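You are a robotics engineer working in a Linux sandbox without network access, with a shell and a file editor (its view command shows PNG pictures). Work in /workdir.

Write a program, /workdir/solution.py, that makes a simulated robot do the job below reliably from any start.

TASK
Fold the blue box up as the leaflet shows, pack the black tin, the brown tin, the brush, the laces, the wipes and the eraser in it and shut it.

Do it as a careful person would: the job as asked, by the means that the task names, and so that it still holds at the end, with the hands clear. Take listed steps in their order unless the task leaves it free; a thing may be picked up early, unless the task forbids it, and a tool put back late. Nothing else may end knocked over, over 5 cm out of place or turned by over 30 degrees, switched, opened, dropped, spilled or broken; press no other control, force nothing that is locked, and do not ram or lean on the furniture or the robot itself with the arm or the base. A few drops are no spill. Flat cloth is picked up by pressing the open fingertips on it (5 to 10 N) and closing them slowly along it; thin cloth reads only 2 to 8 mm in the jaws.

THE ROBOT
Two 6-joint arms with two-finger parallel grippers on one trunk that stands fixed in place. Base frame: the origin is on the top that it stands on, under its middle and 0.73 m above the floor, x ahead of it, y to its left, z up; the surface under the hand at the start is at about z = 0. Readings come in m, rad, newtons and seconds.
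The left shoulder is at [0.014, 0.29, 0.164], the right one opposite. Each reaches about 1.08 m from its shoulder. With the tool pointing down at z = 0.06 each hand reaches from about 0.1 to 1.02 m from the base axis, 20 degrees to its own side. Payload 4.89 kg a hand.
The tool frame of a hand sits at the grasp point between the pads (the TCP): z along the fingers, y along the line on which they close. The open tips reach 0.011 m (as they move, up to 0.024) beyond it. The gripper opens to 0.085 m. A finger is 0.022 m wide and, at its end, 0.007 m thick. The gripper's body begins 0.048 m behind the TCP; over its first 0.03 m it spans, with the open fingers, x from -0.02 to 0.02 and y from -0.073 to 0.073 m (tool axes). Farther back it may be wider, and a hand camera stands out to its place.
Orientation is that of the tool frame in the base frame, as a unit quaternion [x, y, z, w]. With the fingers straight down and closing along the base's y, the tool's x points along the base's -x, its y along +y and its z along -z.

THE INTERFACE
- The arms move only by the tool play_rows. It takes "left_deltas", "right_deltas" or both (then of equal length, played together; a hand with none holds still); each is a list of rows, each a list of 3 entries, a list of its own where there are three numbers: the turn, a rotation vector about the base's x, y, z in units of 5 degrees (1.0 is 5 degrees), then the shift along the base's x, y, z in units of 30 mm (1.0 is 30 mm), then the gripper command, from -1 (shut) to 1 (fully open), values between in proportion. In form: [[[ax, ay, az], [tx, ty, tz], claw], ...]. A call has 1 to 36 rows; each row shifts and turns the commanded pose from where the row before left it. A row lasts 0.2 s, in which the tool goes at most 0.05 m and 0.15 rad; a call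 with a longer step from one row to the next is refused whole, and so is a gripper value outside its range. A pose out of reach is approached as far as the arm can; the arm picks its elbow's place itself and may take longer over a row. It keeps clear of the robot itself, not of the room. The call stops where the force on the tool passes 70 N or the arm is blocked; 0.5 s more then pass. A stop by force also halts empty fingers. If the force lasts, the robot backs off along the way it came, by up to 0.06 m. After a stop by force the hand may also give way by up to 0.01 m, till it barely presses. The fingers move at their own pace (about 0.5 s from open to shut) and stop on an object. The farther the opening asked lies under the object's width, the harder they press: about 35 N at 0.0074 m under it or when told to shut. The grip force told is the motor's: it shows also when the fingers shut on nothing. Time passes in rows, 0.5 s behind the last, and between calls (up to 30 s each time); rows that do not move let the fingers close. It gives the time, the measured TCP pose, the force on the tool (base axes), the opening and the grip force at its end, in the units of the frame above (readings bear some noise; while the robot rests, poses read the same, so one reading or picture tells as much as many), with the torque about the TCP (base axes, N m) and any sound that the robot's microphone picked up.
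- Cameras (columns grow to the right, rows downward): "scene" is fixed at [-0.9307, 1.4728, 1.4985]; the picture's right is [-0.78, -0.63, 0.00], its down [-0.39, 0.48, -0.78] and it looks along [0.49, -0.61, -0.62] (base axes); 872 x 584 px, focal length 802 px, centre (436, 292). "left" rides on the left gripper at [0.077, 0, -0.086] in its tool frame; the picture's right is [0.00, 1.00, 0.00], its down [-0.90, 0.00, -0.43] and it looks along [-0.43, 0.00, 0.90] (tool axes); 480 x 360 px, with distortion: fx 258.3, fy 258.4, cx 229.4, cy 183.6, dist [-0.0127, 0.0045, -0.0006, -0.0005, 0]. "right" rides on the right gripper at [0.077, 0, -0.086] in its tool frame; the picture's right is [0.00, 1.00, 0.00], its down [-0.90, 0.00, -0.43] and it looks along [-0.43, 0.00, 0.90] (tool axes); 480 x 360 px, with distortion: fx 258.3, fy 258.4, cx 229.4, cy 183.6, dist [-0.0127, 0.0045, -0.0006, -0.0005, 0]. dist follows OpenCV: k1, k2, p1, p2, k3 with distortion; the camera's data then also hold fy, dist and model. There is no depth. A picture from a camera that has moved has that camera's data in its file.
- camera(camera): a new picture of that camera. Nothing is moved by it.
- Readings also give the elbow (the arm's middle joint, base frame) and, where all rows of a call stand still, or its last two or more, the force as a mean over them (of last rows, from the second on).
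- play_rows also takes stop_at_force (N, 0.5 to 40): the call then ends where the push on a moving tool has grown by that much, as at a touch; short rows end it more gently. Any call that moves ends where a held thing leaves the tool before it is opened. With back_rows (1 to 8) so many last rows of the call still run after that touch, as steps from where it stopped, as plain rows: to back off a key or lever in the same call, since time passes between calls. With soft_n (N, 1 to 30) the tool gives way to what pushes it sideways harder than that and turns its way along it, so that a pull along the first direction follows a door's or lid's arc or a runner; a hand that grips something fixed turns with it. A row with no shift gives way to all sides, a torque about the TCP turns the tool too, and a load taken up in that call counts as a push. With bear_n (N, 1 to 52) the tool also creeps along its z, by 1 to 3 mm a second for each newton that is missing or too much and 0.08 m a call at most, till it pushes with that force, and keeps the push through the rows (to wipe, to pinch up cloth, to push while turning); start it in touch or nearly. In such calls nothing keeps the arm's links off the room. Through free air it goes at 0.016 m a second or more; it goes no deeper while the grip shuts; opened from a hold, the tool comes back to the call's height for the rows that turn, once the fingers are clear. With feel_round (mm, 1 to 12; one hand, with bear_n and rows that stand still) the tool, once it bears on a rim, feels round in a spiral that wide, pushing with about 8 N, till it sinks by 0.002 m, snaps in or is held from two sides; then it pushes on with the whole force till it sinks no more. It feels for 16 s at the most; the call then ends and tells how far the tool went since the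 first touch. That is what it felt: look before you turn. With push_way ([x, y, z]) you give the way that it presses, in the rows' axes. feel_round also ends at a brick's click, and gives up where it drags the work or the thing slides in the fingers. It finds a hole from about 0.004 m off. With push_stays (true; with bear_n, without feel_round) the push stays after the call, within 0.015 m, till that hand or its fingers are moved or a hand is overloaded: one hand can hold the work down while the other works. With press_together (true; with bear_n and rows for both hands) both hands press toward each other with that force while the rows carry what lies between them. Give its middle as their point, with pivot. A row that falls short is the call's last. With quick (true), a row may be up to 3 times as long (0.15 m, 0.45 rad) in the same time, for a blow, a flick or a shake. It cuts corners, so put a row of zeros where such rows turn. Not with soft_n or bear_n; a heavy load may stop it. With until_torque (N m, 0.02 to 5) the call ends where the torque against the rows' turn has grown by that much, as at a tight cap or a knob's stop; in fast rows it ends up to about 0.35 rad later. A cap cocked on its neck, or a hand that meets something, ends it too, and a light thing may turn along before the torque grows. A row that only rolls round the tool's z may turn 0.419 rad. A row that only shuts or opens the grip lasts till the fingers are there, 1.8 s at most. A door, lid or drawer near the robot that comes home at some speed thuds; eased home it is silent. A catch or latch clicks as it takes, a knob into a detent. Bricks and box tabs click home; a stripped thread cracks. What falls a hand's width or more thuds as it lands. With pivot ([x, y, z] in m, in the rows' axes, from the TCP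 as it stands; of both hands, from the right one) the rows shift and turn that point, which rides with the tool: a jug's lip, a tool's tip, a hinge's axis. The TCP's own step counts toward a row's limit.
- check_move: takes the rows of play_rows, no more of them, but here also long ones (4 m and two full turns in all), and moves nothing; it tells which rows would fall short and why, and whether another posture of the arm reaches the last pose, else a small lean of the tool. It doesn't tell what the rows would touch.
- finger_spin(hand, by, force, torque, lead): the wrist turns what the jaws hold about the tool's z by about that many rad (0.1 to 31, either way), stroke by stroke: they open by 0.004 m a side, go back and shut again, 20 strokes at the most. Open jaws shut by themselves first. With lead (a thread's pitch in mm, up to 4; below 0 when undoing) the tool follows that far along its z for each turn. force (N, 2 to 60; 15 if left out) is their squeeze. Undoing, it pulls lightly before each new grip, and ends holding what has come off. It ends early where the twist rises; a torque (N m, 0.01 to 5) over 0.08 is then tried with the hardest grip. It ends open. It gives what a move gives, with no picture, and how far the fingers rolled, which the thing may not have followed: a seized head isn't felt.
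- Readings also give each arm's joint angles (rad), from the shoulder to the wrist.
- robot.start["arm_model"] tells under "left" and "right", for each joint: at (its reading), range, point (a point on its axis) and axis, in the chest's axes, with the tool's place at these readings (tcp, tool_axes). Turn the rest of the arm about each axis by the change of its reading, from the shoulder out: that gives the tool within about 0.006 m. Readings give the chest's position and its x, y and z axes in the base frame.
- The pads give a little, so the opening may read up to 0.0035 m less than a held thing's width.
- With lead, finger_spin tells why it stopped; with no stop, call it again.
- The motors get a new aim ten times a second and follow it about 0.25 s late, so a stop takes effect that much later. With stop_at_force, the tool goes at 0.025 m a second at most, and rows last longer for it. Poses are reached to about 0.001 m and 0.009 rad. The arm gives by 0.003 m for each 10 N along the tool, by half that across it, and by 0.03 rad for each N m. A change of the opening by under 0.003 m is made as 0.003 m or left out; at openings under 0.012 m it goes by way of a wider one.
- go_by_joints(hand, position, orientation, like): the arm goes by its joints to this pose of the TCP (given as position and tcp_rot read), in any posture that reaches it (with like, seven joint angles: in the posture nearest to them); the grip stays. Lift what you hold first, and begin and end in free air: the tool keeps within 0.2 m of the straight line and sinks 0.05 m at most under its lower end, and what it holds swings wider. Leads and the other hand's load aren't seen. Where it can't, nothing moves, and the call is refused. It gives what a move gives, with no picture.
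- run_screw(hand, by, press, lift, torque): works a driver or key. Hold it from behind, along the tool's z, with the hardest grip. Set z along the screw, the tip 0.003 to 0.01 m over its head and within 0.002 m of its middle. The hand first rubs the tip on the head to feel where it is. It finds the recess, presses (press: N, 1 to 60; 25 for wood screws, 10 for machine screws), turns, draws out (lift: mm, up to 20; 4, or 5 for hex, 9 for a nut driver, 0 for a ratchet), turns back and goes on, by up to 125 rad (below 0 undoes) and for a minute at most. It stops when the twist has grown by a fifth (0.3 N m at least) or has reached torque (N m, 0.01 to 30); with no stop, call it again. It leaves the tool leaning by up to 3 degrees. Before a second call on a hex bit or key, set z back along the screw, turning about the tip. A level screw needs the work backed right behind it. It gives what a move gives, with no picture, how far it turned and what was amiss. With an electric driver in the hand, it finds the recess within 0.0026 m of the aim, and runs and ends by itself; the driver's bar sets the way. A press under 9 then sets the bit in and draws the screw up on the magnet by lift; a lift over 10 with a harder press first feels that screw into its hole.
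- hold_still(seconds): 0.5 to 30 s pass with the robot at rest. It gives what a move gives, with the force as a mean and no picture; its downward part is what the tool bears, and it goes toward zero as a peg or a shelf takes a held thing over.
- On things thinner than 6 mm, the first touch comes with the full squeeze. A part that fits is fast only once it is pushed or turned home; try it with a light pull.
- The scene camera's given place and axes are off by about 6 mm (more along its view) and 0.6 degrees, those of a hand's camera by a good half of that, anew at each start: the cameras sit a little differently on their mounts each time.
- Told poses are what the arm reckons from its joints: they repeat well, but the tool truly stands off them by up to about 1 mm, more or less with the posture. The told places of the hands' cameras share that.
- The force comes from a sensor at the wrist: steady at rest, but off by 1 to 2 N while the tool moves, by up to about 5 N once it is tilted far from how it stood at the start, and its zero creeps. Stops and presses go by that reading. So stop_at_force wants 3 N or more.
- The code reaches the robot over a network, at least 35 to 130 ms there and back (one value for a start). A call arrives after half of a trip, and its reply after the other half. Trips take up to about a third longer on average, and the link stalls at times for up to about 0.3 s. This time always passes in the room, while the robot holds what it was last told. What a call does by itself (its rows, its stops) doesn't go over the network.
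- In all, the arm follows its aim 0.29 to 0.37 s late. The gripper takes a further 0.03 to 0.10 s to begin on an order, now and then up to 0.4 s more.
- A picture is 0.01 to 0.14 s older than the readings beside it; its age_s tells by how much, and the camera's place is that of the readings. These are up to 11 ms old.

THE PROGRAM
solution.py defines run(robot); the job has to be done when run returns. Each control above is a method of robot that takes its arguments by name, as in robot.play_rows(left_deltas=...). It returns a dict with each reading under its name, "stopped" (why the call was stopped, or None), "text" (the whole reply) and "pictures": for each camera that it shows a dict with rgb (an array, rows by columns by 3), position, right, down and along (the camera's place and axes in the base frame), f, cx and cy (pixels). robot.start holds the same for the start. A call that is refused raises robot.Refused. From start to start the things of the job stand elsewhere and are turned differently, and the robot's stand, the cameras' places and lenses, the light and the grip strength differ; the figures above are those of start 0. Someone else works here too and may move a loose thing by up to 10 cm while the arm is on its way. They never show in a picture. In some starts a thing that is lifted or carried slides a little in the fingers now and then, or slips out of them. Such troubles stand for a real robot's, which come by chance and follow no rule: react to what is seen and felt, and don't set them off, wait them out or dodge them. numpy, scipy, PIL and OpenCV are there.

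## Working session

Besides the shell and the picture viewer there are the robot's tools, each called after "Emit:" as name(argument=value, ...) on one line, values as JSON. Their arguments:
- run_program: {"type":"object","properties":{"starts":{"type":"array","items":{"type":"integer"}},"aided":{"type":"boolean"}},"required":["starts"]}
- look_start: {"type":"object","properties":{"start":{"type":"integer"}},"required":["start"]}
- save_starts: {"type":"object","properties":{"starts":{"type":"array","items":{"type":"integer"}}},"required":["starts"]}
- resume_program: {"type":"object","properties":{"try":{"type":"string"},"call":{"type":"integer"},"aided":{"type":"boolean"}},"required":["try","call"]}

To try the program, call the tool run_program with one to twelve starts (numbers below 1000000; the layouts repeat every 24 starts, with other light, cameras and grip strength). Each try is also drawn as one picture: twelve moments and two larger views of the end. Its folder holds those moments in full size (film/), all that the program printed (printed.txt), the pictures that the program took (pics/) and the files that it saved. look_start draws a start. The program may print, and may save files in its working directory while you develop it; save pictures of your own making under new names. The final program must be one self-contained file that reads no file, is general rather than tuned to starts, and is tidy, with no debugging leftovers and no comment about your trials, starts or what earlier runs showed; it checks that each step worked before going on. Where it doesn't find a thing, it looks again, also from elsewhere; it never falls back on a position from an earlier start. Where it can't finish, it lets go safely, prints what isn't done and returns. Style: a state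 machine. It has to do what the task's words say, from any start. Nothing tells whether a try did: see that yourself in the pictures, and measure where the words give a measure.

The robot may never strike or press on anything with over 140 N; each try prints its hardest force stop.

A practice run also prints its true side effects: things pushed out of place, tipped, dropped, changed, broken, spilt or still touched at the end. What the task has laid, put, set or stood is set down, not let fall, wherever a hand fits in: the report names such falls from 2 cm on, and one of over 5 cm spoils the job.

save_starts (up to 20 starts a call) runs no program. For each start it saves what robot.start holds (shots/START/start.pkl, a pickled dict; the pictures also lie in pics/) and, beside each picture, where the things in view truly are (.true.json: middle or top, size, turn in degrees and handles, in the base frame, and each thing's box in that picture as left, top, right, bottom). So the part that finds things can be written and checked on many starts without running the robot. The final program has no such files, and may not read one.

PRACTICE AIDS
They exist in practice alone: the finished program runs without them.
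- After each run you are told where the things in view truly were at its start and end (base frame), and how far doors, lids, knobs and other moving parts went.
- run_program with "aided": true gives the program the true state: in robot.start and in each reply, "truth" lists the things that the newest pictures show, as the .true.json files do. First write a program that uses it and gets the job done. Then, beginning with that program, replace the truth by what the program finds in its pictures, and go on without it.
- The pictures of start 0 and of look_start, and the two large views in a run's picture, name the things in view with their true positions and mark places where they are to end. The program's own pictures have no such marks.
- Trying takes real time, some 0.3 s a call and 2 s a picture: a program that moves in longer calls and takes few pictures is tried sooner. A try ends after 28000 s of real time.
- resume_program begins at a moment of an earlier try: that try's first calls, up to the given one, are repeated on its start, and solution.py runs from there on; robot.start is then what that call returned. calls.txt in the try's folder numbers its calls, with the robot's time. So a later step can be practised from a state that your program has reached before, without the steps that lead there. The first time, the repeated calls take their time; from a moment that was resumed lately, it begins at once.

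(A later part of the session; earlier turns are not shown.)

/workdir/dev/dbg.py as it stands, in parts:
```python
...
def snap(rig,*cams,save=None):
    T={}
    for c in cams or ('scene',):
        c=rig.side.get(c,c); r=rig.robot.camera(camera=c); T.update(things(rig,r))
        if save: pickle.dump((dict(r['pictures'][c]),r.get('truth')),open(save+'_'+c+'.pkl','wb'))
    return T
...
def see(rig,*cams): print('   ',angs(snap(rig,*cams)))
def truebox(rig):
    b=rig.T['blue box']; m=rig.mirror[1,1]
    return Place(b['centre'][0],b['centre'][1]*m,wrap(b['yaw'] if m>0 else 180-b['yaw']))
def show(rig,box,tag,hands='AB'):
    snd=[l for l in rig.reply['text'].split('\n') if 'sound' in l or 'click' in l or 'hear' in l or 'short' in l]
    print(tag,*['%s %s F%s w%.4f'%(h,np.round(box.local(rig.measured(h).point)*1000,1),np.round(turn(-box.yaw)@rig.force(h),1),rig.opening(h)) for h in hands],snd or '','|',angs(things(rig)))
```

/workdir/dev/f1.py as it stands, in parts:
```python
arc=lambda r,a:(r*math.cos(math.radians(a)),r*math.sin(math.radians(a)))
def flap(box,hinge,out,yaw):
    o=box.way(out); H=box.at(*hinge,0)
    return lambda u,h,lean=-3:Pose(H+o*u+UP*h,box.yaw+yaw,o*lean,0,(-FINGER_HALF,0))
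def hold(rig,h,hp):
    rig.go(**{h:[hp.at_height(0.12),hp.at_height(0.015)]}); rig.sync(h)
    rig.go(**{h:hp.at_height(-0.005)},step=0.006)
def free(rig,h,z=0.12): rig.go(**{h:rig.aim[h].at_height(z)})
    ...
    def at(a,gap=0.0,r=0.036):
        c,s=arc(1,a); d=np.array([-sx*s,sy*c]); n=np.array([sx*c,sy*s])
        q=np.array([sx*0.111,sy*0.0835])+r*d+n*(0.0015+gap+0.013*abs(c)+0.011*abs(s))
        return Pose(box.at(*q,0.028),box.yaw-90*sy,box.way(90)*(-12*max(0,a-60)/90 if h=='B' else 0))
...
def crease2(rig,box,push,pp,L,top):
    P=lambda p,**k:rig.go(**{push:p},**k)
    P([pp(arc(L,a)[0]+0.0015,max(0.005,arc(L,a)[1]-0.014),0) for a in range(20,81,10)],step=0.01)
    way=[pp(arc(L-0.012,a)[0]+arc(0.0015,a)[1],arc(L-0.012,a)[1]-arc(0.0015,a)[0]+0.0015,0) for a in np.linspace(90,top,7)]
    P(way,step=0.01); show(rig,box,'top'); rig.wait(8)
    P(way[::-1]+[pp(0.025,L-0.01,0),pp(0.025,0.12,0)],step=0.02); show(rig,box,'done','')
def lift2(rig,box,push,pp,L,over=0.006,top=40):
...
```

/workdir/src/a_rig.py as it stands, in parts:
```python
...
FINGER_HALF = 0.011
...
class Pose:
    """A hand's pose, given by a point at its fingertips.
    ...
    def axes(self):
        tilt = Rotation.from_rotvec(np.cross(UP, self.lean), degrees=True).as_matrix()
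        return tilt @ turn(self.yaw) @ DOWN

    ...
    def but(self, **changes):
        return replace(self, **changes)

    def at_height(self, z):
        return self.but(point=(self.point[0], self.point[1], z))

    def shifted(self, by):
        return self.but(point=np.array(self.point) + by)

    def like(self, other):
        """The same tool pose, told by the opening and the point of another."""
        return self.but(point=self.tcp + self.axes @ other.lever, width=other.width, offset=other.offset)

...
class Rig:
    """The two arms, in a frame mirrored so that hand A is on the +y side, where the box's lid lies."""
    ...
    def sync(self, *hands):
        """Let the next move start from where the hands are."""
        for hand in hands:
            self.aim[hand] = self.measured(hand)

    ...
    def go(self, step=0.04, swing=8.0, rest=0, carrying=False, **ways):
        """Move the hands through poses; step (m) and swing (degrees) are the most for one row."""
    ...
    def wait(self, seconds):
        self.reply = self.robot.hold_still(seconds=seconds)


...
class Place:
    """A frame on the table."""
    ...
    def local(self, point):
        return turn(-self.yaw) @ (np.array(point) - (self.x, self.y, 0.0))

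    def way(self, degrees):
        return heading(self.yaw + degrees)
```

```bash
cd /workdir && tail -5 runs/042_start1/calls.txt && cat runs/042_start1/printed.txt | tail -20 && for f in e21 e22 e27 e28 e29 e30 e33 e34 e36 e37; do echo "## $f"; cat dev/$f.py; done
```

```text
310 564.6 s play_rows
311 568.2 s play_rows
312 570.5 s play_rows
313 570.6 s camera
314 570.7 s camera
90 A [-29.9  88.5 202.4] F[ 1.4  0.4 -0.8] w0.0000 B [ 40.8 -84.   35.3] F[0.  0.4 0.6] w0.0096  | box [0.238, 0.108, 0.002] 180.0 0 FW:89.8 IW:103.3 LW:91.9 LS:88.7 LID:8.9 FLAP:83.7 RW:89.4 WT:77
      box [0.238, 0.108, 0.002] 180.0 0 FW:89.8 IW:103.3 LW:91.9 LS:88.7 LID:8.9 FLAP:83.7 RW:89.4 WT:77
lid30 A [-29.2  14.4 184.7] F[-0.2  1.   0.5] w0.0000 B [ 40.9 -84.1  35.3] F[-0.4 -0.4  0.9] w0.0096  | box [0.238, 0.109, 0.002] 180.0 0 FW:89.8 IW:103.3 LW:91.9 LS:88.7 LID:28.8 FLAP:83.7 RW:89.4 WT:77
      box [0.238, 0.109, 0.002] 180.0 0 FW:89.8 IW:103.3 LW:91.9 LS:88.7 LID:28.8 FLAP:83.7 RW:89.4 RS:88.7 WT:77
lid70 A [-29.9 -51.5 107.9] F[0.9 0.5 0.8] w0.0000 B [  91.3 -120.1   75. ] F[0.2 1.2 1. ] w0.0000  | box [0.237, 0.114, 0.002] 179.0 0 FW:89.7 IW:103.2 LW:91.9 LS:88.7 LID:67.9 FLAP:83.7 RS:88.7 WT:75.7
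      box [0.237, 0.114, 0.002] 179.0 0 BW:90.5 FW:89.7 IW:103.2 LBE:90 LW:91.9 LS:88.7 LID:67.9 FLAP:83.7 RS:88.7 WT:75.7
## e21
def run(robot):
    rig=Rig(robot,True); snap(rig); box=truebox(rig)
    rig.go(A=Pose((0.25,0.12,0.12),-90),B=Pose((0.2,-0.08,0.15),90))
    hold(rig,'A',Pose(box.at(-0.02,0.045,0),box.yaw-90,box.way(90)*10,0.03)); see(rig)
    pp=flap(box,(-0.02,-0.1395),-90,90); L=0.057; over=0.004
    P=lambda p,**k:rig.go(B=p,**k)
    P([pp(L+0.008,0.12),pp(L+0.006,0.008)]); rig.sync('B')
    P(pp(L+0.006,-0.001),step=0.005,rest=2); show(rig,box,'down')
    P([pp(L-0.002,-0.001),pp(L-over,-0.0015)],step=0.004); show(rig,box,'press','B')
    r=L-over
    for a in range(10,51,10):
        P([pp(arc(r,b)[0],arc(r,b)[1]-0.0015) for b in (a-5,a)],step=0.01); show(rig,box,a,'B')
    rig.wait(3)
    P([pp(L+0.006,0.04),pp(L+0.006,0.003)],step=0.01); show(rig,box,'rest','B')
    for lo,hi in((20,51),(60,71),(80,91)):
        P([pp(arc(L,a)[0]+0.0015,max(0.003,arc(L,a)[1]-0.014),0) for a in range(lo,hi,10)],step=0.01); show(rig,box,hi,'B')
    P(pp(-0.01,0.04,0),step=0.01); rig.wait(5); show(rig,box,'over','B')
    P([pp(0.06,0.04,0),pp(0.06,0.12,0)],step=0.02); see(rig,'scene','B')
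## e22
def run(robot):
    rig=Rig(robot,True); snap(rig); box=truebox(rig)
    P=lambda p,**k:rig.go(B=p,**k)
    rig.go(A=rig.aim['A'].at_height(0.02)); 
    hold(rig,'A',Pose(box.at(-0.02,0.045,0),box.yaw-90,box.way(90)*10,0.03))
    g=lambda y,z,w,lean=0:Pose(box.at(-0.02,y,z),box.yaw,box.way(90)*lean,w)
    P([g(-0.147,0.12,0.075),g(-0.147,0.07,0.075)]); rig.sync('B')
    P(g(-0.146,0.029,0.075),step=0.015); P(rig.aim['B'].like(g(0,0,0)),rest=2); show(rig,box,'pinch','B')
    z0=rig.aim['B'].point[2]-0.0595*math.sin(math.radians(3))
    for lo in (10,40,70):
        P([g(-0.0865-arc(0.0595,a)[0],z0+arc(0.0595,a)[1],0) for a in (lo,lo+10,lo+20)],step=0.01); show(rig,box,lo+20)
    rig.wait(8); show(rig,box,'dwell'); see(rig)
    P(rig.aim['B'].like(g(0,0,0.075)),rest=2); P(rig.aim['B'].at_height(0.15)); see(rig,'scene','B')
## e27
def chain(rig):
    T=rig.T; a=0; p=np.array([-0.0865,0.0015]); out=[]
    for n,L in (('front wall',0.053),('wall top',0.007),('inner wall',0.05)):
        a+=T['blue box '+n]['now']; p=p+np.array([-arc(L,a)[0],arc(L,a)[1]]); out.append(np.round(p*1000,1))
    print('      chain',*out,'dir %.0f'%a)
def run(robot):
    rig=Rig(robot,True); snap(rig); box=truebox(rig)
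    rig.go(A=rig.aim['A'].at_height(0.02)); 
    hold(rig,'A',Pose(box.at(0,0.05,0),box.yaw-90,box.way(90)*14,0.03))
    X=0; W=0.03
    P=lambda p,**k:rig.go(B=p,**k)
    q=lambda y,z,w=W:Pose(box.at(X,y,z),box.yaw,(0,0,0),w,(0,w/2))
    P([q(-0.165,0.15),q(-0.165,0.085)]); rig.sync('B')
    P([q(-0.10,0.088),q(-0.075,0.088),q(-0.064,0.078),q(-0.061,0.066)],step=0.008,rest=1); show(rig,box,'up','B')
    for y,z in((-0.061,0.05),(-0.061,0.04),(-0.061,0.032)):
        P(q(y,z),step=0.005,rest=2); show(rig,box,(y,z),'B'); chain(rig)
    for w,z in ((0.026,0.03),(0.022,0.028),(0.018,0.026),(0.014,0.024),(0.010,0.022),(0,0.022)):
        P(Pose(box.at(X,-0.0895 if w>0.01 else -0.083-w/2,z),box.yaw,(0,0,0),w,(0,-w/2)),step=0.004,rest=3); show(rig,box,w,'B'); chain(rig)
    see(rig,'scene','B')
## e28
def chain(rig):
    T=rig.T; a=0; p=np.array([-0.0865,0.0015]); out=[]
    for n,L in (('front wall',0.053),('wall top',0.007),('inner wall',0.05)):
        a+=T['blue box '+n]['now']; p=p+np.array([-arc(L,a)[0],arc(L,a)[1]]); out.append(np.round(p*1000,1))
    print('      chain',*out,'dir %.0f'%a)
def run(robot):
    rig=Rig(robot,True); snap(rig); box=truebox(rig)
    rig.aim['B']=Pose(box.at(0,-0.083,0.022),box.yaw,(0,0,0),0)
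    rig.go(A=rig.aim['A'].at_height(0.12)); show(rig,box,'A up')
    for z in (0.017,0.012,0.007):
        rig.go(B=rig.aim['B'].at_height(z),step=0.002,rest=2); show(rig,box,z,'B'); chain(rig)
    rig.go(B=rig.aim['B'].like(rig.aim['B'].but(width=0.009)),rest=2)
    rig.go(B=rig.aim['B'].at_height(0.02),step=0.004,rest=2);show(rig,box,'loose','B'); chain(rig)
    p=lambda z:Pose(box.at(0.075,-0.083,z),box.yaw-180,box.way(0)*20,0)
    rig.go(A=[Pose(box.at(0.13,0.06,0.12),box.yaw-180),p(0.10),p(0.066)]); rig.sync('A')
    for z in (0.058,0.054,0.05,0.046,0.042):
        rig.go(A=p(z),step=0.003,rest=2); show(rig,box,z); chain(rig)
    rig.go(A=p(0.12)); show(rig,box,'off'); chain(rig)
    rig.go(B=rig.aim['B'].like(rig.aim['B'].but(width=0.03)),rest=2); rig.go(B=rig.aim['B'].at_height(0.13))
    see(rig,'scene','B')
## e29
def run(robot):
    rig=Rig(robot,True); snap(rig); box=truebox(rig)
    p=lambda z,x=0.075,y=-0.083:Pose(box.at(x,y,z),box.yaw-180,box.way(0)*20,0)
    rig.aim['A']=p(0.05)
    rig.go(A=p(0.046),step=0.003,rest=2); print(rig.reply['text']); print([k for k in rig.reply])
    rig.go(A=p(0.12))
    rig.go(B=rig.aim['B'].like(rig.aim['B'].but(width=0.03)),rest=2); rig.go(B=[rig.aim['B'].at_height(0.13),Pose((0.25,-0.25,0.15),90)])
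    for x in (-0.06,0.0):
        q=lambda z:Pose(box.at(x,-0.076,z),box.yaw-180,(0,0,0),0)
        rig.go(A=[q(0.1),q(0.065)]); rig.sync('A')
        for z in (0.05,0.044,0.04):
            rig.go(A=q(z),step=0.003,rest=2); show(rig,box,z,'A')
        rig.go(A=q(0.1)); show(rig,box,'off','')
## e30
def crease2(rig,box,push,pp,L,top):
    P=lambda p,**k:rig.go(**{push:p},**k)
    P([pp(arc(L,a)[0]+0.0015,max(0.005,arc(L,a)[1]-0.014),0) for a in range(20,81,10)],step=0.01)
    way=[pp(arc(L-0.012,a)[0]+arc(0.0015,a)[1],arc(L-0.012,a)[1]-arc(0.0015,a)[0]+0.0015,0) for a in np.linspace(90,top,7)]
    P(way,step=0.01); show(rig,box,'top'); rig.wait(8)
    P(way[::-1]+[pp(0.025,L-0.01,0),pp(0.025,0.12,0)],step=0.02); show(rig,box,'done','')
def run(robot):
    rig=Rig(robot,True); snap(rig); box=truebox(rig)
    rig.go(A=[rig.aim['A'].at_height(0.13),Pose((0.27,0.17,0.13),-90)])
    p=Pose(box.at(0,-0.083,0.03),box.yaw,width=0.04)
    rig.go(B=[p.at_height(0.13),p.at_height(0.07)]); rig.sync('B'); rig.go(B=p,step=0.015); rig.go(B=rig.aim['B'].like(p.but(width=0)),rest=2)
    goal=Place(0.25,-0.03,0); q=rig.aim['B']
    rig.go(B=q.but(point=goal.at(*box.local(q.point)),yaw=0),step=0.015); rig.go(B=rig.aim['B'].like(p),rest=1); rig.go(B=rig.aim['B'].at_height(0.13))
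    snap(rig); box=truebox(rig); print(box)
    # far wing: pusher A, holder B
    rig.go(A=Pose(box.at(0.16,0.22,0.13),-180))
    hold(rig,'B',Pose(box.at(-0.04,0.19,0),box.yaw,box.way(0)*-10,0.06)); see(rig)
    pp=flap(box,(0.1016,0.235),0,-180)
    lift(rig,box,'A',pp,0.0444); crease2(rig,box,'A',pp,0.0444,160); free(rig,'B'); see(rig)
    # near wing: pusher A, holder B
    rig.go(B=Pose(box.at(0.05,0.05,0.13),90)); rig.go(A=Pose(box.at(-0.12,0.21,0.13),0)); rig.go(B=Pose(box.at(0.04,0.19,0.13),180))
    hold(rig,'B',Pose(box.at(0.04,0.19,0),box.yaw+180,box.way(0)*10,0.06)); see(rig)
    pp=flap(box,(-0.1016,0.205),180,0)
    lift(rig,box,'A',pp,0.0444); crease2(rig,box,'A',pp,0.0444,160); free(rig,'B'); see(rig)
## e33
def carry(rig,box,name,x,y,long,W,H):
    t=rig.T[name]; c=rig.mirror@t['centre']; th=t['yaw']*rig.mirror[1,1]
    yaw=0 if 'tin' in name else wrap(th+(90 if long else 0)-20,180)+20
    z=H-0.012
    p=Pose((c[0],c[1],z),yaw,width=min(OPEN,W+0.024))
    rig.go(B=[p.at_height(0.1),p.at_height(0.04)]); rig.sync('B')
    g=p.but(width=W-0.006); rig.go(B=g.like(p),step=0.015); rig.go(B=g,rest=3); w=rig.opening('B')
    q=g.but(point=box.at(x,y,z+0.0035),yaw=box.yaw+(90 if long else 0))
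    rig.go(B=[g.at_height(0.09),q.at_height(0.09),q.at_height(0.04)],carrying=True); rig.sync('B'); rig.go(B=q,step=0.01,carrying=True)
    f=rig.force('B'); rig.go(B=q.like(q.but(width=W+0.005)),rest=2); rig.go(B=rig.aim['B'].at_height(0.1)); snap(rig,'B')
    print(name,w,rig.read('B','grip_force'),f,np.round(box.local(rig.mirror@rig.T[name]['centre'])*1000),rig.T[name]['yaw'])
def run(robot):
    rig=Rig(robot,True); snap(rig); box=truebox(rig)
    rig.go(A=Pose((0.3,0.25,0.15),-90)); rig.go(B=Pose((0.28,-0.1,0.15),90)); snap(rig,'B','scene')
    for a in (('black tin',0.009,0.012,0,0.052,0.021),('eraser',0.013,0.059,1,0.052,0.018),('brown tin',0.065,0.026,0,0.052,0.021),('wipes',-0.057,0.033,0,0.044,0.02),('brush',-0.045,-0.035,0,0.032,0.023)):
        carry(rig,box,*a)
    p=Pose(box.at(0.04,-0.083,0.035),box.yaw,width=0.03)
    rig.go(B=[p.at_height(0.13),p.at_height(0.07)]); rig.sync('B'); rig.go(B=p,step=0.015); rig.go(B=rig.aim['B'].like(p.but(width=0)),rest=2)
    goal=Place(0.22,-0.13,0); q=rig.aim['B']
    rig.go(B=q.but(point=goal.at(*box.local(q.point)),yaw=0),step=0.015); rig.go(B=rig.aim['B'].like(p),rest=1); rig.go(B=rig.aim['B'].at_height(0.13))
    snap(rig); box=truebox(rig); print(box)
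    rig.go(B=Pose(box.at(0.0,0.12,0.13),90)); rig.go(A=Pose(box.at(0.04,0.33,0.13),-90))
    hp=Pose(box.at(0.0,0.175,0),box.yaw+90,box.way(90)*-10,0.06)
    hold(rig,'B',hp); rig.go(B=hp.at_height(-0.008)); see(rig)
    pp=flap(box,(0.03,0.303),90,-90)
    lift(rig,box,'A',pp,0.046); crease2(rig,box,'A',pp,0.046,166); free(rig,'B'); see(rig)
## e34
def run(robot):
    rig=Rig(robot,True); snap(rig); box=truebox(rig)
    rig.aim['B']=rig.aim['B'].but(width=0.057)
    t=rig.T['wipes']; c=rig.mirror@t['centre']; yaw=wrap(-t['yaw'],180)
    p=Pose((c[0],c[1],0.008),yaw,heading(yaw)*10,0.068); g=p.but(width=0.038); q=g.but(point=box.at(-0.057,0.033,0.0115),yaw=0,lean=(10,0,0))
    rig.go(B=[p.at_height(0.08),p.at_height(0.04)]); rig.sync('B'); rig.go(B=g.like(p),step=0.015); rig.go(B=g,rest=3)
    rig.go(B=[g.at_height(0.08),q.at_height(0.08),q.at_height(0.04)],carrying=True); rig.go(B=q,step=0.01); rig.go(B=q.like(q.but(width=0.049)),rest=2); rig.go(B=rig.aim['B'].at_height(0.1))
    p=Pose(box.at(0.04,-0.083,0.035),box.yaw,width=0.03)
    rig.go(B=[p.at_height(0.1),p.at_height(0.07)]); rig.sync('B'); rig.go(B=p,step=0.015); rig.go(B=rig.aim['B'].like(p.but(width=0)),rest=2)
    goal=Place(0.24,-0.11,0); q=rig.aim['B']
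    rig.go(B=q.but(point=goal.at(*box.local(q.point)),yaw=0),step=0.015); rig.go(B=rig.aim['B'].like(p),rest=1); rig.go(B=rig.aim['B'].at_height(0.08))
    snap(rig); box=truebox(rig); print(box)
    rig.go(B=Pose(box.at(0.0,0.12,0.1),90)); rig.go(A=Pose(box.at(0.04,0.33,0.1),-90))
    hp=Pose(box.at(0.0,0.175,0),box.yaw+90,box.way(90)*-10,0.06)
    hold(rig,'B',hp); rig.go(B=hp.at_height(-0.008)); see(rig)
    pp=flap(box,(0.04,0.303),90,-90)
    lift(rig,box,'A',pp,0.046); crease2(rig,box,'A',pp,0.046,166); free(rig,'B'); see(rig)
    print('LIFT')
    p=Pose(box.at(0.04,-0.083,0.035),box.yaw,width=0.03)
    rig.go(B=[p.at_height(0.09),p.at_height(0.07)]); rig.sync('B'); rig.go(B=p,step=0.015); rig.go(B=rig.aim['B'].like(p.but(width=0)),rest=2)
    def g(a,w=0,lean=None):
        c,s=arc(1,a); L=0.2165; d=0.026
        return Pose(box.at(0.0,0.0865+L*c-d*s,0.0015+L*s+d*c),box.yaw,box.way(90)*-min(a,35),w)
    rig.go(A=[g(0,0.04).at_height(0.1),g(0,0.04).at_height(0.06)]); rig.sync('A'); rig.go(A=g(0,0.04),step=0.015); rig.go(A=rig.aim['A'].like(g(0)),rest=2); show(rig,box,'pinch')
    for lo in (5,25,45):
        rig.go(A=[g(a) for a in range(lo,lo+16,5)],step=0.02); snap(rig); show(rig,box,lo+15)
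    rig.wait(6); show(rig,box,'dwell')
    rig.go(A=rig.aim['A'].like(g(0,0.05)),rest=2); rig.go(A=rig.aim['A'].shifted(-rig.aim['A'].axes[:,2]*0.05))
    see(rig,'scene')
## e36
def run(robot):
    rig=Rig(robot,True); snap(rig); box=truebox(rig)
    rig.aim['A']=rig.aim['A'].but(point=rig.aim['A'].point-0.001*UP); rig.aim['B']=rig.aim['B'].shifted((0,0,-0.01))
    pp=flap(box,(0.04,0.303),90,-90)
    lift2(rig,box,'A',pp,0.046); crease2(rig,box,'A',pp,0.046,166); free(rig,'B'); see(rig)
    print('LIFT')
    p=Pose(box.at(0.04,-0.083,0.035),box.yaw,width=0.03)
    rig.go(B=[p.at_height(0.09),p.at_height(0.07)]); rig.sync('B'); rig.go(B=p,step=0.015); rig.go(B=rig.aim['B'].like(p.but(width=0)),rest=2)
    def g(a,w=0,lean=None):
        c,s=arc(1,a); L=0.2165; d=0.026
        return Pose(box.at(0.0,0.0865+L*c-d*s,0.0015+L*s+d*c),box.yaw,box.way(90)*-min(a,35),w)
    rig.go(A=[g(0,0.04).at_height(0.1),g(0,0.04).at_height(0.06)]); rig.sync('A'); rig.go(A=g(0,0.04),step=0.015); rig.go(A=rig.aim['A'].like(g(0)),rest=2); show(rig,box,'pinch')
    for lo in (5,25,45):
        rig.go(A=[g(a) for a in range(lo,lo+16,5)],step=0.02); snap(rig); show(rig,box,lo+15)
    rig.wait(6); show(rig,box,'dwell')
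    rig.go(A=rig.aim['A'].like(g(0,0.05)),rest=2); rig.go(A=rig.aim['A'].shifted(-rig.aim['A'].axes[:,2]*0.05))
    see(rig,'scene')
## e37
def run(robot):
    rig=Rig(robot,True); snap(rig); box=truebox(rig)
    def S(tag): snap(rig,'scene','B'); show(rig,box,tag)
    def g(a,w=0):
        c,s=arc(1,a); L=0.2175; d=0.025; l=min(a,40); cl,sl=arc(1,l)
        return Pose(box.at(-0.02,0.0865+L*c-d*sl,0.0015+L*s+d*cl),box.yaw,box.way(90)*-l,w)
    rig.aim['A']=rig.aim['A'].but(width=0); rig.aim['B']=rig.aim['B'].but(width=0)
    g0=g; dx=box.local(rig.aim['A'].point)[0]+0.02
    g=lambda a,w=0:g0(a,w).shifted(box.way(0)*dx)
    for lo in (5,30,55):
        rig.go(A=[g(a) for a in range(lo,lo+21,5)],step=0.02); S(lo+20)
    rig.wait(3)
    rig.go(A=[g(a) for a in range(70,44,-5)],step=0.02)
    rig.go(A=rig.aim['A'].like(g(0,0.05)),rest=2); rig.go(A=rig.aim['A'].shifted(-rig.aim['A'].axes[:,2]*0.04)); S('rel')
    def f(y,z,l=0): return Pose(box.at(-0.03,y,z),box.yaw-90,box.way(90)*l,0,(-FINGER_HALF,0))
    rig.go(A=[f(0.24,0.24),f(0.29,0.2),f(0.29,0.11)])
    for lo in (35,55,75):
        rig.go(A=[f(0.0865+arc(0.2165,a)[0]+0.002,arc(0.2165,a)[1]-0.014) for a in range(lo,lo+16,5)],step=0.02); S(lo+15)
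    h=lambda a,s=0.148:f(0.0865-arc(s,a)[1]+0.002*arc(1,a)[0],0.0545+arc(s,a)[0]+0.002*arc(1,a)[1])
    rig.go(A=[h(a) for a in range(5,21,5)],step=0.02); S('lid20')
```

```bash
cd /workdir && cat src/b_arm.py dev/layouts.py dev/ortho.py dev/mont.py dev/pack.py; ls runs/042_start1 runs/042_start1/pics
```

```text
def arm_points(hand, pose):
    """Shoulder, elbow and wrist points of an arm at a pose, and its joint angles; None out of reach."""
    flip = np.array([1.0, -1.0 if hand == "A" else 1.0, 1.0])
    axes = pose.axes * flip[:, None] * flip
    base = np.array([0.06, -0.42, 0.164])
    wrist = pose.tcp * flip - 0.242 * axes[:, 2] - base
    radius = math.hypot(wrist[0], wrist[1])
    if radius < 0.15:
        return None
    swing = math.degrees(math.atan2(wrist[1], wrist[0]) - math.asin(0.134 / radius))
    ahead, across = heading(swing), heading(swing + 90)
    link = np.cross(axes[:, 2], across)
    link /= np.linalg.norm(link)
    knuckle = wrist - 0.0997 * link
    out, high = knuckle @ ahead, knuckle[2]
    span = math.hypot(out, high)
    if not 0.13 < span < 0.8:
        return None
    raised = math.atan2(out, high) - math.acos((0.425 ** 2 + span ** 2 - 0.392 ** 2) / (2 * 0.425 * span))
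    elbow = 0.425 * (math.sin(raised) * ahead + math.cos(raised) * UP)
    points = [0.138 * across, elbow + 0.138 * across, elbow + 0.007 * across,
              knuckle - 0.127 * across, knuckle, wrist]
    return [(base + point) * flip for point in points], swing, math.degrees(raised)
import json,glob,numpy as np,cv2,pickle
def truth(s):
    T={}
    for f in glob.glob('/workdir/shots/%d/pics/*.true.json'%s):
        d=json.load(open(f))
        for t in (d['things'] if isinstance(d,dict) else d): T[t['name']]=t
    return T
half=[(0,-.1965),(.043,-.1965),(.045,-.1995),(.074,-.1995),(.076,-.1965),(.102,-.1965),(.102,-.1465),(.1065,-.1395),(.1065,-.0865),(.110,-.0865),(.110,-.1425),(.14,-.1425),(.158,-.11),(.160,-.0835),(.160,.0835),(.158,.11),(.14,.1425),(.110,.1425),(.110,.0865),(.1065,.0865),(.1065,.14),(.1016,.148),(.146,.19),(.146,.297),(.1016,.297),(.097,.303),(.088,.349),(0,.349)]
OUT=np.array(half+[(-x,y) for x,y in half[::-1]])
def R2(d):
    a=np.radians(d); return np.array([[np.cos(a),-np.sin(a)],[np.sin(a),np.cos(a)]])
if __name__=='__main__':
    ims=[]
    S=300
    for s in range(24):
        T=truth(s); im=np.full((270,390,3),255,'u1')
        px=lambda P:np.int32(np.c_[195-np.atleast_2d(P)[:,1]*S,230-np.atleast_2d(P)[:,0]*S])
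        b=T.get('blue box')
        if b: cv2.fillPoly(im,[px(OUT@R2(b['yaw']).T+b['centre'][:2])],(230,160,90))
        for n,t in T.items():
            if n.startswith('blue') or 'size' not in t or 'centre' not in t: continue
            q=np.array([[1,1],[1,-1],[-1,-1],[-1,1]])*np.array(t['size'][:2])/2
            cv2.polylines(im,[px(q@R2(t['yaw']).T+t['centre'][:2])],True,(0,0,200) if n!='leaflet' else (0,140,0),1)
        for c,r in(((.06,.42),.075),((.06,-.42),.075),((0,0),.05)): cv2.circle(im,tuple(px(np.array(c))[0]),int(r*S),(0,0,0),1)
        for x in(0,.2,.4,.6): cv2.line(im,(0,int(230-x*S)),(390,int(230-x*S)),(210,210,210),1)
        cv2.putText(im,str(s),(4,18),0,0.6,(0,0,0),2); cv2.rectangle(im,(0,0),(389,269),(0,0,0),1)
        ims.append(im)
        print(s,b and (b['centre'][:2],b['yaw']),'leaf',T.get('leaflet') and (T['leaflet']['centre'][:2],T['leaflet']['yaw']),len([n for n in T if n in('black tin','brown tin','brush','laces','wipes','eraser')]))
    cv2.imwrite('/tmp/a.png',np.vstack([np.hstack(ims[i:i+4]) for i in range(0,24,4)]))
import pickle,numpy as np,cv2,sys
def project(p,P):
    d=P-p['position']; z=d@p['along']; x=d@p['right']/z; y=d@p['down']/z
    if 'dist' in p:
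        k1,k2,p1,p2,k3=p['dist']; r2=x*x+y*y; g=1+k1*r2+k2*r2*r2+k3*r2**3
        x,y=x*g+2*p1*x*y+p2*(r2+2*x*x),y*g+p1*(r2+2*y*y)+2*p2*x*y
    return np.stack([p['f']*x+p['cx'],p.get('fy',p['f'])*y+p['cy']],-1),z
def ortho(p,c,yaw,xr,yr,res,z=0.003):
    a=np.radians(yaw); xs=np.arange(xr[0],xr[1],res); ys=np.arange(yr[1],yr[0],-res)
    X,Y=np.meshgrid(xs,ys)
    P=np.stack([c[0]+X*np.cos(a)-Y*np.sin(a),c[1]+X*np.sin(a)+Y*np.cos(a),X*0+z],-1)
    uv,zz=project(p,P)
    im=cv2.remap(p['rgb'][...,::-1].copy(),uv[...,0].astype('f4'),uv[...,1].astype('f4'),cv2.INTER_CUBIC)
    for x in np.arange(np.ceil(xr[0]*100),xr[1]*100):
        u=int(round((x/100-xr[0])/res)); cv2.line(im,(u,0),(u,8),(0,255,255),1)
        if x%2==0: cv2.putText(im,str(int(x)),(u-8,22),0,0.4,(0,255,255),1)
    for y in np.arange(np.ceil(yr[0]*100),yr[1]*100):
        v=int(round((yr[1]-y/100)/res)); cv2.line(im,(0,v),(8,v),(0,255,255),1)
        if y%2==0: cv2.putText(im,str(int(y)),(10,v+4),0,0.4,(0,255,255),1)
    return im
import sys,glob,cv2,numpy as np
# usage: mont.py run [pattern] [cols] [scale] [first:last]
run=glob.glob('/workdir/runs/%s*'%sys.argv[1])[0]
pat=sys.argv[2] if len(sys.argv)>2 else '*'
cols=int(sys.argv[3]) if len(sys.argv)>3 else 3
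sc=float(sys.argv[4]) if len(sys.argv)>4 else 1
fs=[f for f in sorted(glob.glob(run+'/pics/%s.png'%pat),key=lambda f:int(f.split('/')[-1].split('_')[0])) if '/000_' not in f]
if len(sys.argv)>5: fs=eval('fs[%s]'%sys.argv[5])
W,H=int(480*sc),int(360*sc); ims=[]
for f in fs:
    im=cv2.imread(f)
    if im.shape[1]>480: im=im[:,47:-47]
    im=cv2.resize(im,(W,H),interpolation=cv2.INTER_AREA if im.shape[1]>W else cv2.INTER_CUBIC); cv2.putText(im,f.split('/')[-1][:-4],(4,16),0,0.55,(0,0,255),2); ims.append(im)
while len(ims)%cols: ims.append(np.zeros((H,W,3),'u1'))
cv2.imwrite('/tmp/a.jpg',np.vstack([np.hstack(ims[i:i+cols]) for i in range(0,len(ims),cols)]),[1,90])
import numpy as np, itertools, random, sys, math
from scipy.optimize import minimize
IT={'t1':(52,52,1),'t2':(52,52,1),'brush':(92,32,0),'laces':(75,30,0),'wipes':(66,44,0),'eraser':(52,30,0)}
N=list(IT)
def dist(a,b):
    dx=abs(a[0]-b[0])-a[2]-b[2]; dy=abs(a[1]-b[1])-a[3]-b[3]
    return (math.hypot(max(dx,0),max(dy,0))+min(max(dx,dy),0))-a[4]-b[4]
def slacks(v,rot,grip,order):
    body={};out=[]
    for i,n in enumerate(N):
        L,W,r=IT[n]; x,y=v[2*i:2*i+2]
        body[n]=(x,y,0,0,26) if r else ((x,y,W/2,L/2,0) if rot[i] else (x,y,L/2,W/2,0))
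    for k,n in enumerate(order):
        i=N.index(n); L,W,r=IT[n]; b=body[n]; x,y=b[:2]
        hx,hy=b[2]+b[4],b[3]+b[4]
        out+=[98-(x+hx),x-hx+98,81-(y+hy),y-hy+70]
        gx=rot[i]!=(grip[i] and n in('wipes','eraser'))
        f=(x,y,hx+15,11,0) if gx else (x,y,11,hy+15,0)
        g=(x,y,hx+20,14,0) if gx else (x,y,14,hy+20,0)
        out+=[105-x-g[2],x-g[2]+105,y-g[3]+78,dist(g,(77,84,32,2,0)),dist(g,(-77,84,32,2,0))]
        for m in order[:k]: out+=[dist(b,body[m]),dist(f,body[m])]
    return np.array(out)
def solve(v,rot,grip,order):
    r=minimize(lambda v:-v[-1],np.r_[v,-10],jac=lambda v:np.r_[np.zeros(12),-1],constraints={'type':'ineq','fun':lambda v:slacks(v.tolist(),rot,grip,order)-v[-1]},method='SLSQP',options={'maxiter':25,'ftol':0.02})
    return slacks(r.x,rot,grip,order).min(),rot,grip,order,r.x[:12]
best=[]
import time; t0=time.time(); random.seed(int(sys.argv[1])); np.random.seed(int(sys.argv[1]))
while time.time()-t0<240:
    cur=solve((np.random.rand(6,2)*2-1).__mul__([65,45]).ravel(),[random.random()<.5 for _ in N],[random.random()<.3 for _ in N],random.sample(N,6))
    for it in range(150):
        _,rot,grip,order,v=cur; rot=list(rot);grip=list(grip);order=list(order);v=v.copy(); u=random.random(); i,j=random.sample(range(6),2)
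        if u<.3: rot[i]=not rot[i]
        elif u<.4: grip[random.choice((4,5))]^=True
        elif u<.65: order.insert(j,order.pop(i))
        else: v[[2*i,2*i+1,2*j,2*j+1]]=v[[2*j,2*j+1,2*i,2*i+1]]; rot[i]^=random.random()<.5; rot[j]^=random.random()<.5
        new=solve(v,rot,grip,order)
        if new[0]>cur[0]-0.1: cur=new
    best.append(cur)
best.sort(key=lambda b:-b[0]); print(len(best))
for b in best[:5]: print(round(b[0],1),[(n,*b[4][2*N.index(n):2*N.index(n)+2].round().astype(int).tolist(),('X' if b[1][N.index(n)] else 'Y')+('long' if b[2][N.index(n)] and n in('wipes','eraser') else '')) for n in b[3]])
runs/042_start1:
calls.txt
film
film.png
pics
printed.txt
solution.py

runs/042_start1/pics:
363_left.json
363_left.png
364_scene.json
364_scene.png
369_scene.json
369_scene.png
370_left.json
370_left.png
372_scene.json
372_scene.png
373_left.json
373_left.png
377_scene.json
377_scene.png
378_left.json
378_left.png
```

```bash
cd /workdir && cat > dev/e39.py <<'EOF'
def run(robot):
    rig=Rig(robot,True); snap(rig); box=truebox(rig)
    def S(tag): rig.T={}; snap(rig,'scene','B'); show(rig,box,tag)
    def f(y,z,l=0,x=-0.03): return Pose(box.at(x,y,z),box.yaw-90,box.way(90)*l,0,(-FINGER_HALF,0))
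    h=lambda a,s=0.148:f(0.0865-arc(s,a)[1]+0.002*arc(1,a)[0],0.0545+arc(s,a)[0]+0.002*arc(1,a)[1],min(15,a))
    rig.aim['A']=h(70); rig.aim['B']=rig.aim['B'].but(width=0); rig.sync('A','B')
    b=lambda y,z:Pose(box.at(0.065,y,z),box.yaw+90,box.way(0)*15+box.way(90)*-10,0,(-FINGER_HALF,0))
    rig.go(B=[b(-0.10,0.078),b(-0.08,0.078),b(-0.069,0.078)],step=0.006,rest=2); S('pushed')
    rig.go(A=[h(73),h(76)],B=[b(-0.070,0.072),b(-0.071,0.066)],step=0.004,rest=2); S('76')
    rig.go(A=[h(79)],step=0.004,rest=2); S('79')
    rig.go(B=[b(-0.10,0.07),b(-0.13,0.1)],step=0.01); S('away')
    for a in (83,87,90,92):
        rig.go(A=h(a),step=0.004,rest=2); print(rig.reply.get('heard')); S(a)
    rig.go(A=rig.aim['A'].at_height(0.13)); rig.wait(10); S('off')
    rig.wait(30); S('off')
EOF
cat src/a_rig.py dev/dbg.py dev/f1.py dev/e39.py > solution.py
```

```text
(no output)
```

Emit:
resume_program(try="042_start1", call=314, aided=true)

```text
start 1: the program ran to its end; ended at 631 s after 32 calls; force stops 0; side effects: kit box lid is still touched; picture: runs/043_start1/film.png
truly, at the start (base frame, m): blue box middle [0.233, -0.122, 0.002], turned -172.0 degrees; black tin middle [0.279, 0.171, 0.011], turned -30.0 degrees; blue box inside top [0.233, -0.124, 0.003], turned -172.0 degrees; brown tin middle [0.19, 0.247, 0.011], turned 170.0 degrees; brush middle [0.269, 0.328, 0.012], turned 156.0 degrees; laces middle [0.019, 0.128, 0.009], turned 82.0 degrees; wipes middle [0.153, 0.163, 0.01], turned -164.0 degrees; eraser middle [0.381, 0.14, 0.009], turned -50.0 degrees; blue box left front ear middle [0.349, 0.007, 0.002], turned to -0.0 degrees (shut 90.0, open 0.0); blue box left side middle [0.365, -0.104, 0.002], turned to 0.0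 degrees (shut 90.0, open 0.0); blue box left back ear middle [0.38, -0.216, 0.002], turned to 0.0 degrees (shut 90.0, open 0.0); blue box front wall middle [0.218, -0.01, 0.002], turned to -0.0 degrees (shut 90.0, open 0.0); blue box wall top middle [0.214, 0.02, 0.002], turned to -0.0 degrees (shut 90.0, open 0.0); blue box inner wall middle [0.21, 0.049, 0.002], turned to -0.0 degrees (shut 90.0, open 0.0); blue box back wall middle [0.248, -0.234, 0.002], turned to -0.0 degrees (shut 90.0, open 0.0)
truly, at the end (base frame, m): blue box middle [0.237, 0.113, 0.002], turned 178.0 degrees; black tin middle [0.246, 0.101, 0.014], turned -31.0 degrees; brown tin middle [0.19, 0.247, 0.011], turned 170.0 degrees; brush middle [0.269, 0.328, 0.012], turned 156.0 degrees; laces middle [0.019, 0.128, 0.009], turned 82.0 degrees; wipes middle [0.179, 0.083, 0.013], turned 177.0 degrees; blue box lid flap middle [0.239, 0.175, 0.105], turned to 96.1 degrees (shut 90.0, open 0.0); blue box lid middle [0.237, 0.095, 0.09], turned to 69.2 degrees (shut 90.0, open 0.0); blue box wall top middle [0.24, 0.196, 0.055], turned to 75.7 degrees (shut 90.0, open 0.0); blue box right lid wing middle [0.135, 0.111, 0.073], turned to 89.3 degrees (shut 90.0, open 0.0); blue box inner wall middle [0.24, 0.193, 0.03], turned to 103.3 degrees (shut 90.0, open 0.0); blue box front wall middle [0.24, 0.2, 0.028], turned to 89.7 degrees (shut 90.0, open 0.0); blue box right side middle [0.131, 0.117, 0.028], turned to 89.4 degrees (shut 90.0, open 0.0); blue box left lid wing middle [0.338, 0.103, 0.073], turned to 91.9 degrees (shut 90.0, open 0.0); blue box left side middle [0.344, 0.109, 0.028], turned to 89.4 degrees (shut 90.0, open 0.0); blue box back wall middle [0.234, 0.024, 0.028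], turned to 84.8 degrees (shut 90.0, open 0.0)
truly, parts that move: blue box left front ear turns from 90 (shut) to 0 (open) degrees: -0 at the start, -0 to -0 on the way, -0 at the end; blue box left side turns from 90 (shut) to 0 (open) degrees: 0 at the start, 0 to 89.5 on the way, 89.4 at the end; blue box left back ear turns from 90 (shut) to 0 (open) degrees: 0 at the start, 0 to 90 on the way, 89.3 at the end; blue box front wall turns from 90 (shut) to 0 (open) degrees: -0 at the start, -0 to 89.8 on the way, 89.7 at the end; blue box wall top turns from 90 (shut) to 0 (open) degrees: -0 at the start, -0 to 77.1 on the way, 75.7 at the end; blue box inner wall turns from 90 (shut) to 0 (open) degrees: -0 at the start, -0 to 103.3 on the way, 103.3 at the end; blue box back wall turns from 90 (shut) to 0 (open) degrees: -0 at the start, -0 to 90.5 on the way, 84.8 at the end; blue box lid flap turns from 90 (shut) to 0 (open) degrees: 83.7 at the start, 83.7 to 106.6 on the way, 96.1 at the end
pushed A [-29.2 -45.2 107.9] F[ 0.9 -0.2  0.6] w0.0000 B [ 64.5 -69.3  77.2] F[0.2 0.5 0.1] w0.0000  | box [0.237, 0.114, 0.002] 179.0 0 BW:90.4 FW:89.7 IW:103.2 LW:91.9 LS:88.7 LID:68.1 FLAP:106.6 RW:89.4 RS:88.7 WT:75.7
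76 A [-30.  -57.   91.8] F[-0.2 -0.6  1.6] w0.0000 B [ 64.5 -71.5  65.5] F[0.3 0.9 0.8] w0.0000  | box [0.237, 0.113, 0.002] 178.0 0 BW:90.4 FW:89.7 IW:103.2 LBE:90 LW:91.9 LS:88.7 LID:75.6 FLAP:105.3 RW:89.4 RS:88.6 WT:75.7
79 A [-29.6 -59.   85. ] F[ 0.5 -0.7  2.2] w0.0000 B [ 64.5 -71.5  65.5] F[0.5 0.7 0.1] w0.0000  | box [0.237, 0.113, 0.002] 178.0 0 BW:90.3 FW:89.7 IW:103.2 LBE:89.9 LW:91.9 LS:88.8 LID:79 FLAP:106.6 RW:89.4 RS:88.8 WT:75.7
away A [-29.6 -58.8  84.5] F[0.4 0.2 1.1] w0.0000 B [  64.5 -130.5   99.9] F[0.9 1.5 0.5] w0.0000  | box [0.237, 0.113, 0.002] 178.0 0 BW:90.3 FW:89.7 IW:103.3 LBE:89.8 LW:91.9 LS:88.8 LID:79.2 FLAP:96.7 RW:89.4 RS:88.8 WT:75.7
None
83 A [-29.5 -60.3  74. ] F[0.  0.  0.6] w0.0000 B [  64.5 -130.4   99.8] F[1.  1.5 0.3] w0.0000  | box [0.237, 0.113, 0.002] 178.0 0 BW:90.4 FW:89.7 IW:103.3 LBE:90 LW:91.9 LS:89 LID:83.9 FLAP:96.3 RW:89.4 RS:89 WT:75.7
None
87 A [-29.8 -61.8  63.9] F[-0.4 -0.3  1.1] w0.0000 B [  64.5 -130.4   99.8] F[0.9 1.4 0.3] w0.0000  | box [0.237, 0.113, 0.002] 178.0 0 BW:90.4 FW:89.7 IW:103.3 LBE:90 LW:91.9 LS:89.2 LID:88.5 FLAP:96.3 RW:89.4 RS:89.2 WT:75.7
None
90 A [-29.7 -61.8  56.2] F[ 0.8 -0.5  1.7] w0.0000 B [  64.5 -130.4   99.8] F[1.  1.5 0.6] w0.0000  | box [0.237, 0.113, 0.002] 178.0 0 BW:90.4 FW:89.7 IW:103.3 LBE:90 LW:91.9 LS:89.5 LID:92 FLAP:96.2 RW:89.3 RS:89.5 WT:75.7
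None
92 A [-29.7 -61.8  55.8] F[-0.4  1.4 11.7] w0.0000 B [  64.5 -130.4   99.8] F[1.  1.5 0.4] w0.0000  | box [0.237, 0.113, 0.002] 178.0 0 BW:90.5 FW:89.7 IW:103.3 LBE:90 LW:91.9 LS:89.5 LID:92 FLAP:96.3 RW:89.3 RS:89.5 WT:75.7
off A [-30.  -62.5 129.6] F[ 0.3 -0.1 -0.1] w0.0000 B [  64.5 -130.3   99.8] F[1.  1.6 0.6] w0.0000  | box [0.237, 0.113, 0.002] 178.0 0 BW:84.8 FW:89.7 IW:103.3 LBE:89.3 LW:91.9 LS:89.5 LID:69.2 FLAP:96.1 RW:89.3 RS:89.5 WT:75.7
off A [-30.  -62.5 129.6] F[ 0.4 -0.2 -0.3] w0.0000 B [  64.5 -130.3   99.8] F[1.1 1.4 0.4] w0.0000  | box [0.237, 0.113, 0.002] 178.0 0 BW:84.8 FW:89.7 IW:103.3 LW:91.9 LS:89.4 LID:69.2 FLAP:96.1 RW:89.3 RS:89.4 WT:75.7
```

```bash
cd /workdir
cat > dev/e40.py <<'EOF'
def closeit(rig,box,cams=('scene','B')):
    def S(tag): rig.T={}; snap(rig,*cams); show(rig,box,tag)
    p=Pose(box.at(0.04,-0.083,0.035),box.yaw,width=0.03)
    rig.go(B=[p.at_height(0.09),p.at_height(0.07)]); rig.sync('B'); rig.go(B=p,step=0.015); rig.go(B=rig.aim['B'].like(p.but(width=0)),rest=2)
    def g(a,w=0):
        c,s=arc(1,a); L=0.2175; d=0.025; l=min(a,40); cl,sl=arc(1,l)
        return Pose(box.at(0.0,0.0865+L*c-d*sl,0.0015+L*s+d*cl),box.yaw,box.way(90)*-l,w)
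    rig.go(A=[g(0,0.07).at_height(0.1),g(0,0.07).at_height(0.06)]); rig.sync('A'); rig.go(A=g(0,0.07),step=0.015); rig.go(A=[g(0,0.05),g(0,0.03),g(0)],rest=2); show(rig,box,'pinch')
    rig.go(A=[g(a) for a in range(5,76,5)],step=0.02); S(75)
    rig.wait(3)
    rig.go(A=[g(a) for a in range(70,44,-5)],step=0.02)
    rig.go(A=rig.aim['A'].like(g(0,0.07)),rest=2); rig.go(A=rig.aim['A'].shifted(-rig.aim['A'].axes[:,2]*0.04)); S('rel')
    def f(y,z,l=0,x=-0.03): return Pose(box.at(x,y,z),box.yaw-90,box.way(90)*l,0,(-FINGER_HALF,0))
    rig.go(A=[f(0.24,0.22),f(0.325,0.18),f(0.325,0.045)])
    rig.go(A=[f(0.0865+arc(0.2165,a)[0]+0.002,arc(0.2165,a)[1]-0.014) for a in range(15,91,5)],step=0.02)
    S(90)
    h=lambda a,s=0.148:f(0.0865-arc(s,a)[1]+0.002*arc(1,a)[0],0.0545+arc(s,a)[0]+0.002*arc(1,a)[1],min(15,a))
    rig.go(A=[h(a) for a in range(5,31,5)],step=0.02); S('lid30')
    b=lambda y,z:Pose(box.at(0.065,y,z),box.yaw+90,box.way(0)*15+box.way(90)*-10,0,(-FINGER_HALF,0))
    rig.go(B=rig.aim['B'].like(rig.aim['B'].but(width=0.03)),rest=2); rig.go(B=[rig.aim['B'].at_height(0.07),b(-0.125,0.085)])
    rig.go(A=[h(a) for a in range(35,71,5)],step=0.02); S('lid70')
    rig.go(B=[b(-0.10,0.078),b(-0.08,0.078),b(-0.071,0.078)],step=0.006,rest=2); S('pushed')
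    rig.go(A=[h(73),h(76)],B=[b(-0.072,0.072),b(-0.073,0.066)],step=0.004,rest=2)
    rig.go(A=[h(79)],step=0.004,rest=2); S('79')
    rig.go(B=[b(-0.10,0.07),b(-0.13,0.1)],step=0.01)
    rig.go(A=[h(85),h(90),h(92)],step=0.004,rest=2); print(rig.reply.get('heard')); rig.wait(5); S(92)
    rig.go(A=rig.aim['A'].at_height(0.13));  S('off')
    rig.wait(10); S('off10')
    rig.wait(30); S('off40')
def run(robot):
    rig=Rig(robot,True); snap(rig); box=truebox(rig)
    rig.go(A=Pose((0.25,0.22,0.13),-90)); rig.go(B=Pose((0.25,-0.05,0.13),90))
    p=Pose(box.at(0.04,-0.083,0.035),box.yaw,width=0.03)
    rig.go(B=[p.at_height(0.1),p.at_height(0.07)]); rig.sync('B'); rig.go(B=p,step=0.015); rig.go(B=rig.aim['B'].like(p.but(width=0)),rest=2)
    goal=Place(0.25,-0.10,0); q=rig.aim['B']
    show(rig,box,'pinch'); print(box)
    rig.go(B=q.but(point=goal.at(*box.local(q.point)),yaw=0),step=0.015); rig.go(B=rig.aim['B'].like(p),rest=1); rig.go(B=rig.aim['B'].at_height(0.08))
    snap(rig); box=truebox(rig); print(box)
    rig.go(B=Pose(box.at(0.0,0.12,0.1),90)); rig.go(A=Pose(box.at(0.04,0.33,0.1),-90))
    hp=Pose(box.at(0.0,0.175,0),box.yaw+90,box.way(90)*-10,0.06)
    hold(rig,'B',hp); rig.go(B=hp.at_height(-0.008)); see(rig)
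    pp=flap(box,(0.05,0.303),90,-90)
    lift2(rig,box,'A',pp,0.046); crease2(rig,box,'A',pp,0.046,104); free(rig,'B'); see(rig)
    closeit(rig,box)
EOF
cat src/a_rig.py dev/dbg.py dev/f1.py dev/e40.py > solution.py; tail -3 runs/034_start1/calls.txt; tail -3 runs/034_start1/printed.txt
```

```text
218 425.2 s play_rows
219 426.3 s play_rows
220 426.4 s camera
top A [-71.4 205.   17.6] F[-0.2 -0.8  4. ] w0.0000 B [ 44.4 191.1   2.4] F[ 8.  -1.5 17.2] w0.0629  | box [0.255, 0.029, 0.002] 180.0 0 LBE:87.4 LW:92.1 LS:88.8 RBE:88.2 RW:150.4
done  | box [0.255, 0.029, 0.002] 180.0 0 LBE:87.4 LW:92.1 LS:88.7 RBE:88.2 RW:89.5
    box [0.253, 0.029, 0.002] 180.0 0 LBE:87.4 LW:92.1 LS:88.7 RBE:88.2 RW:89.5
```

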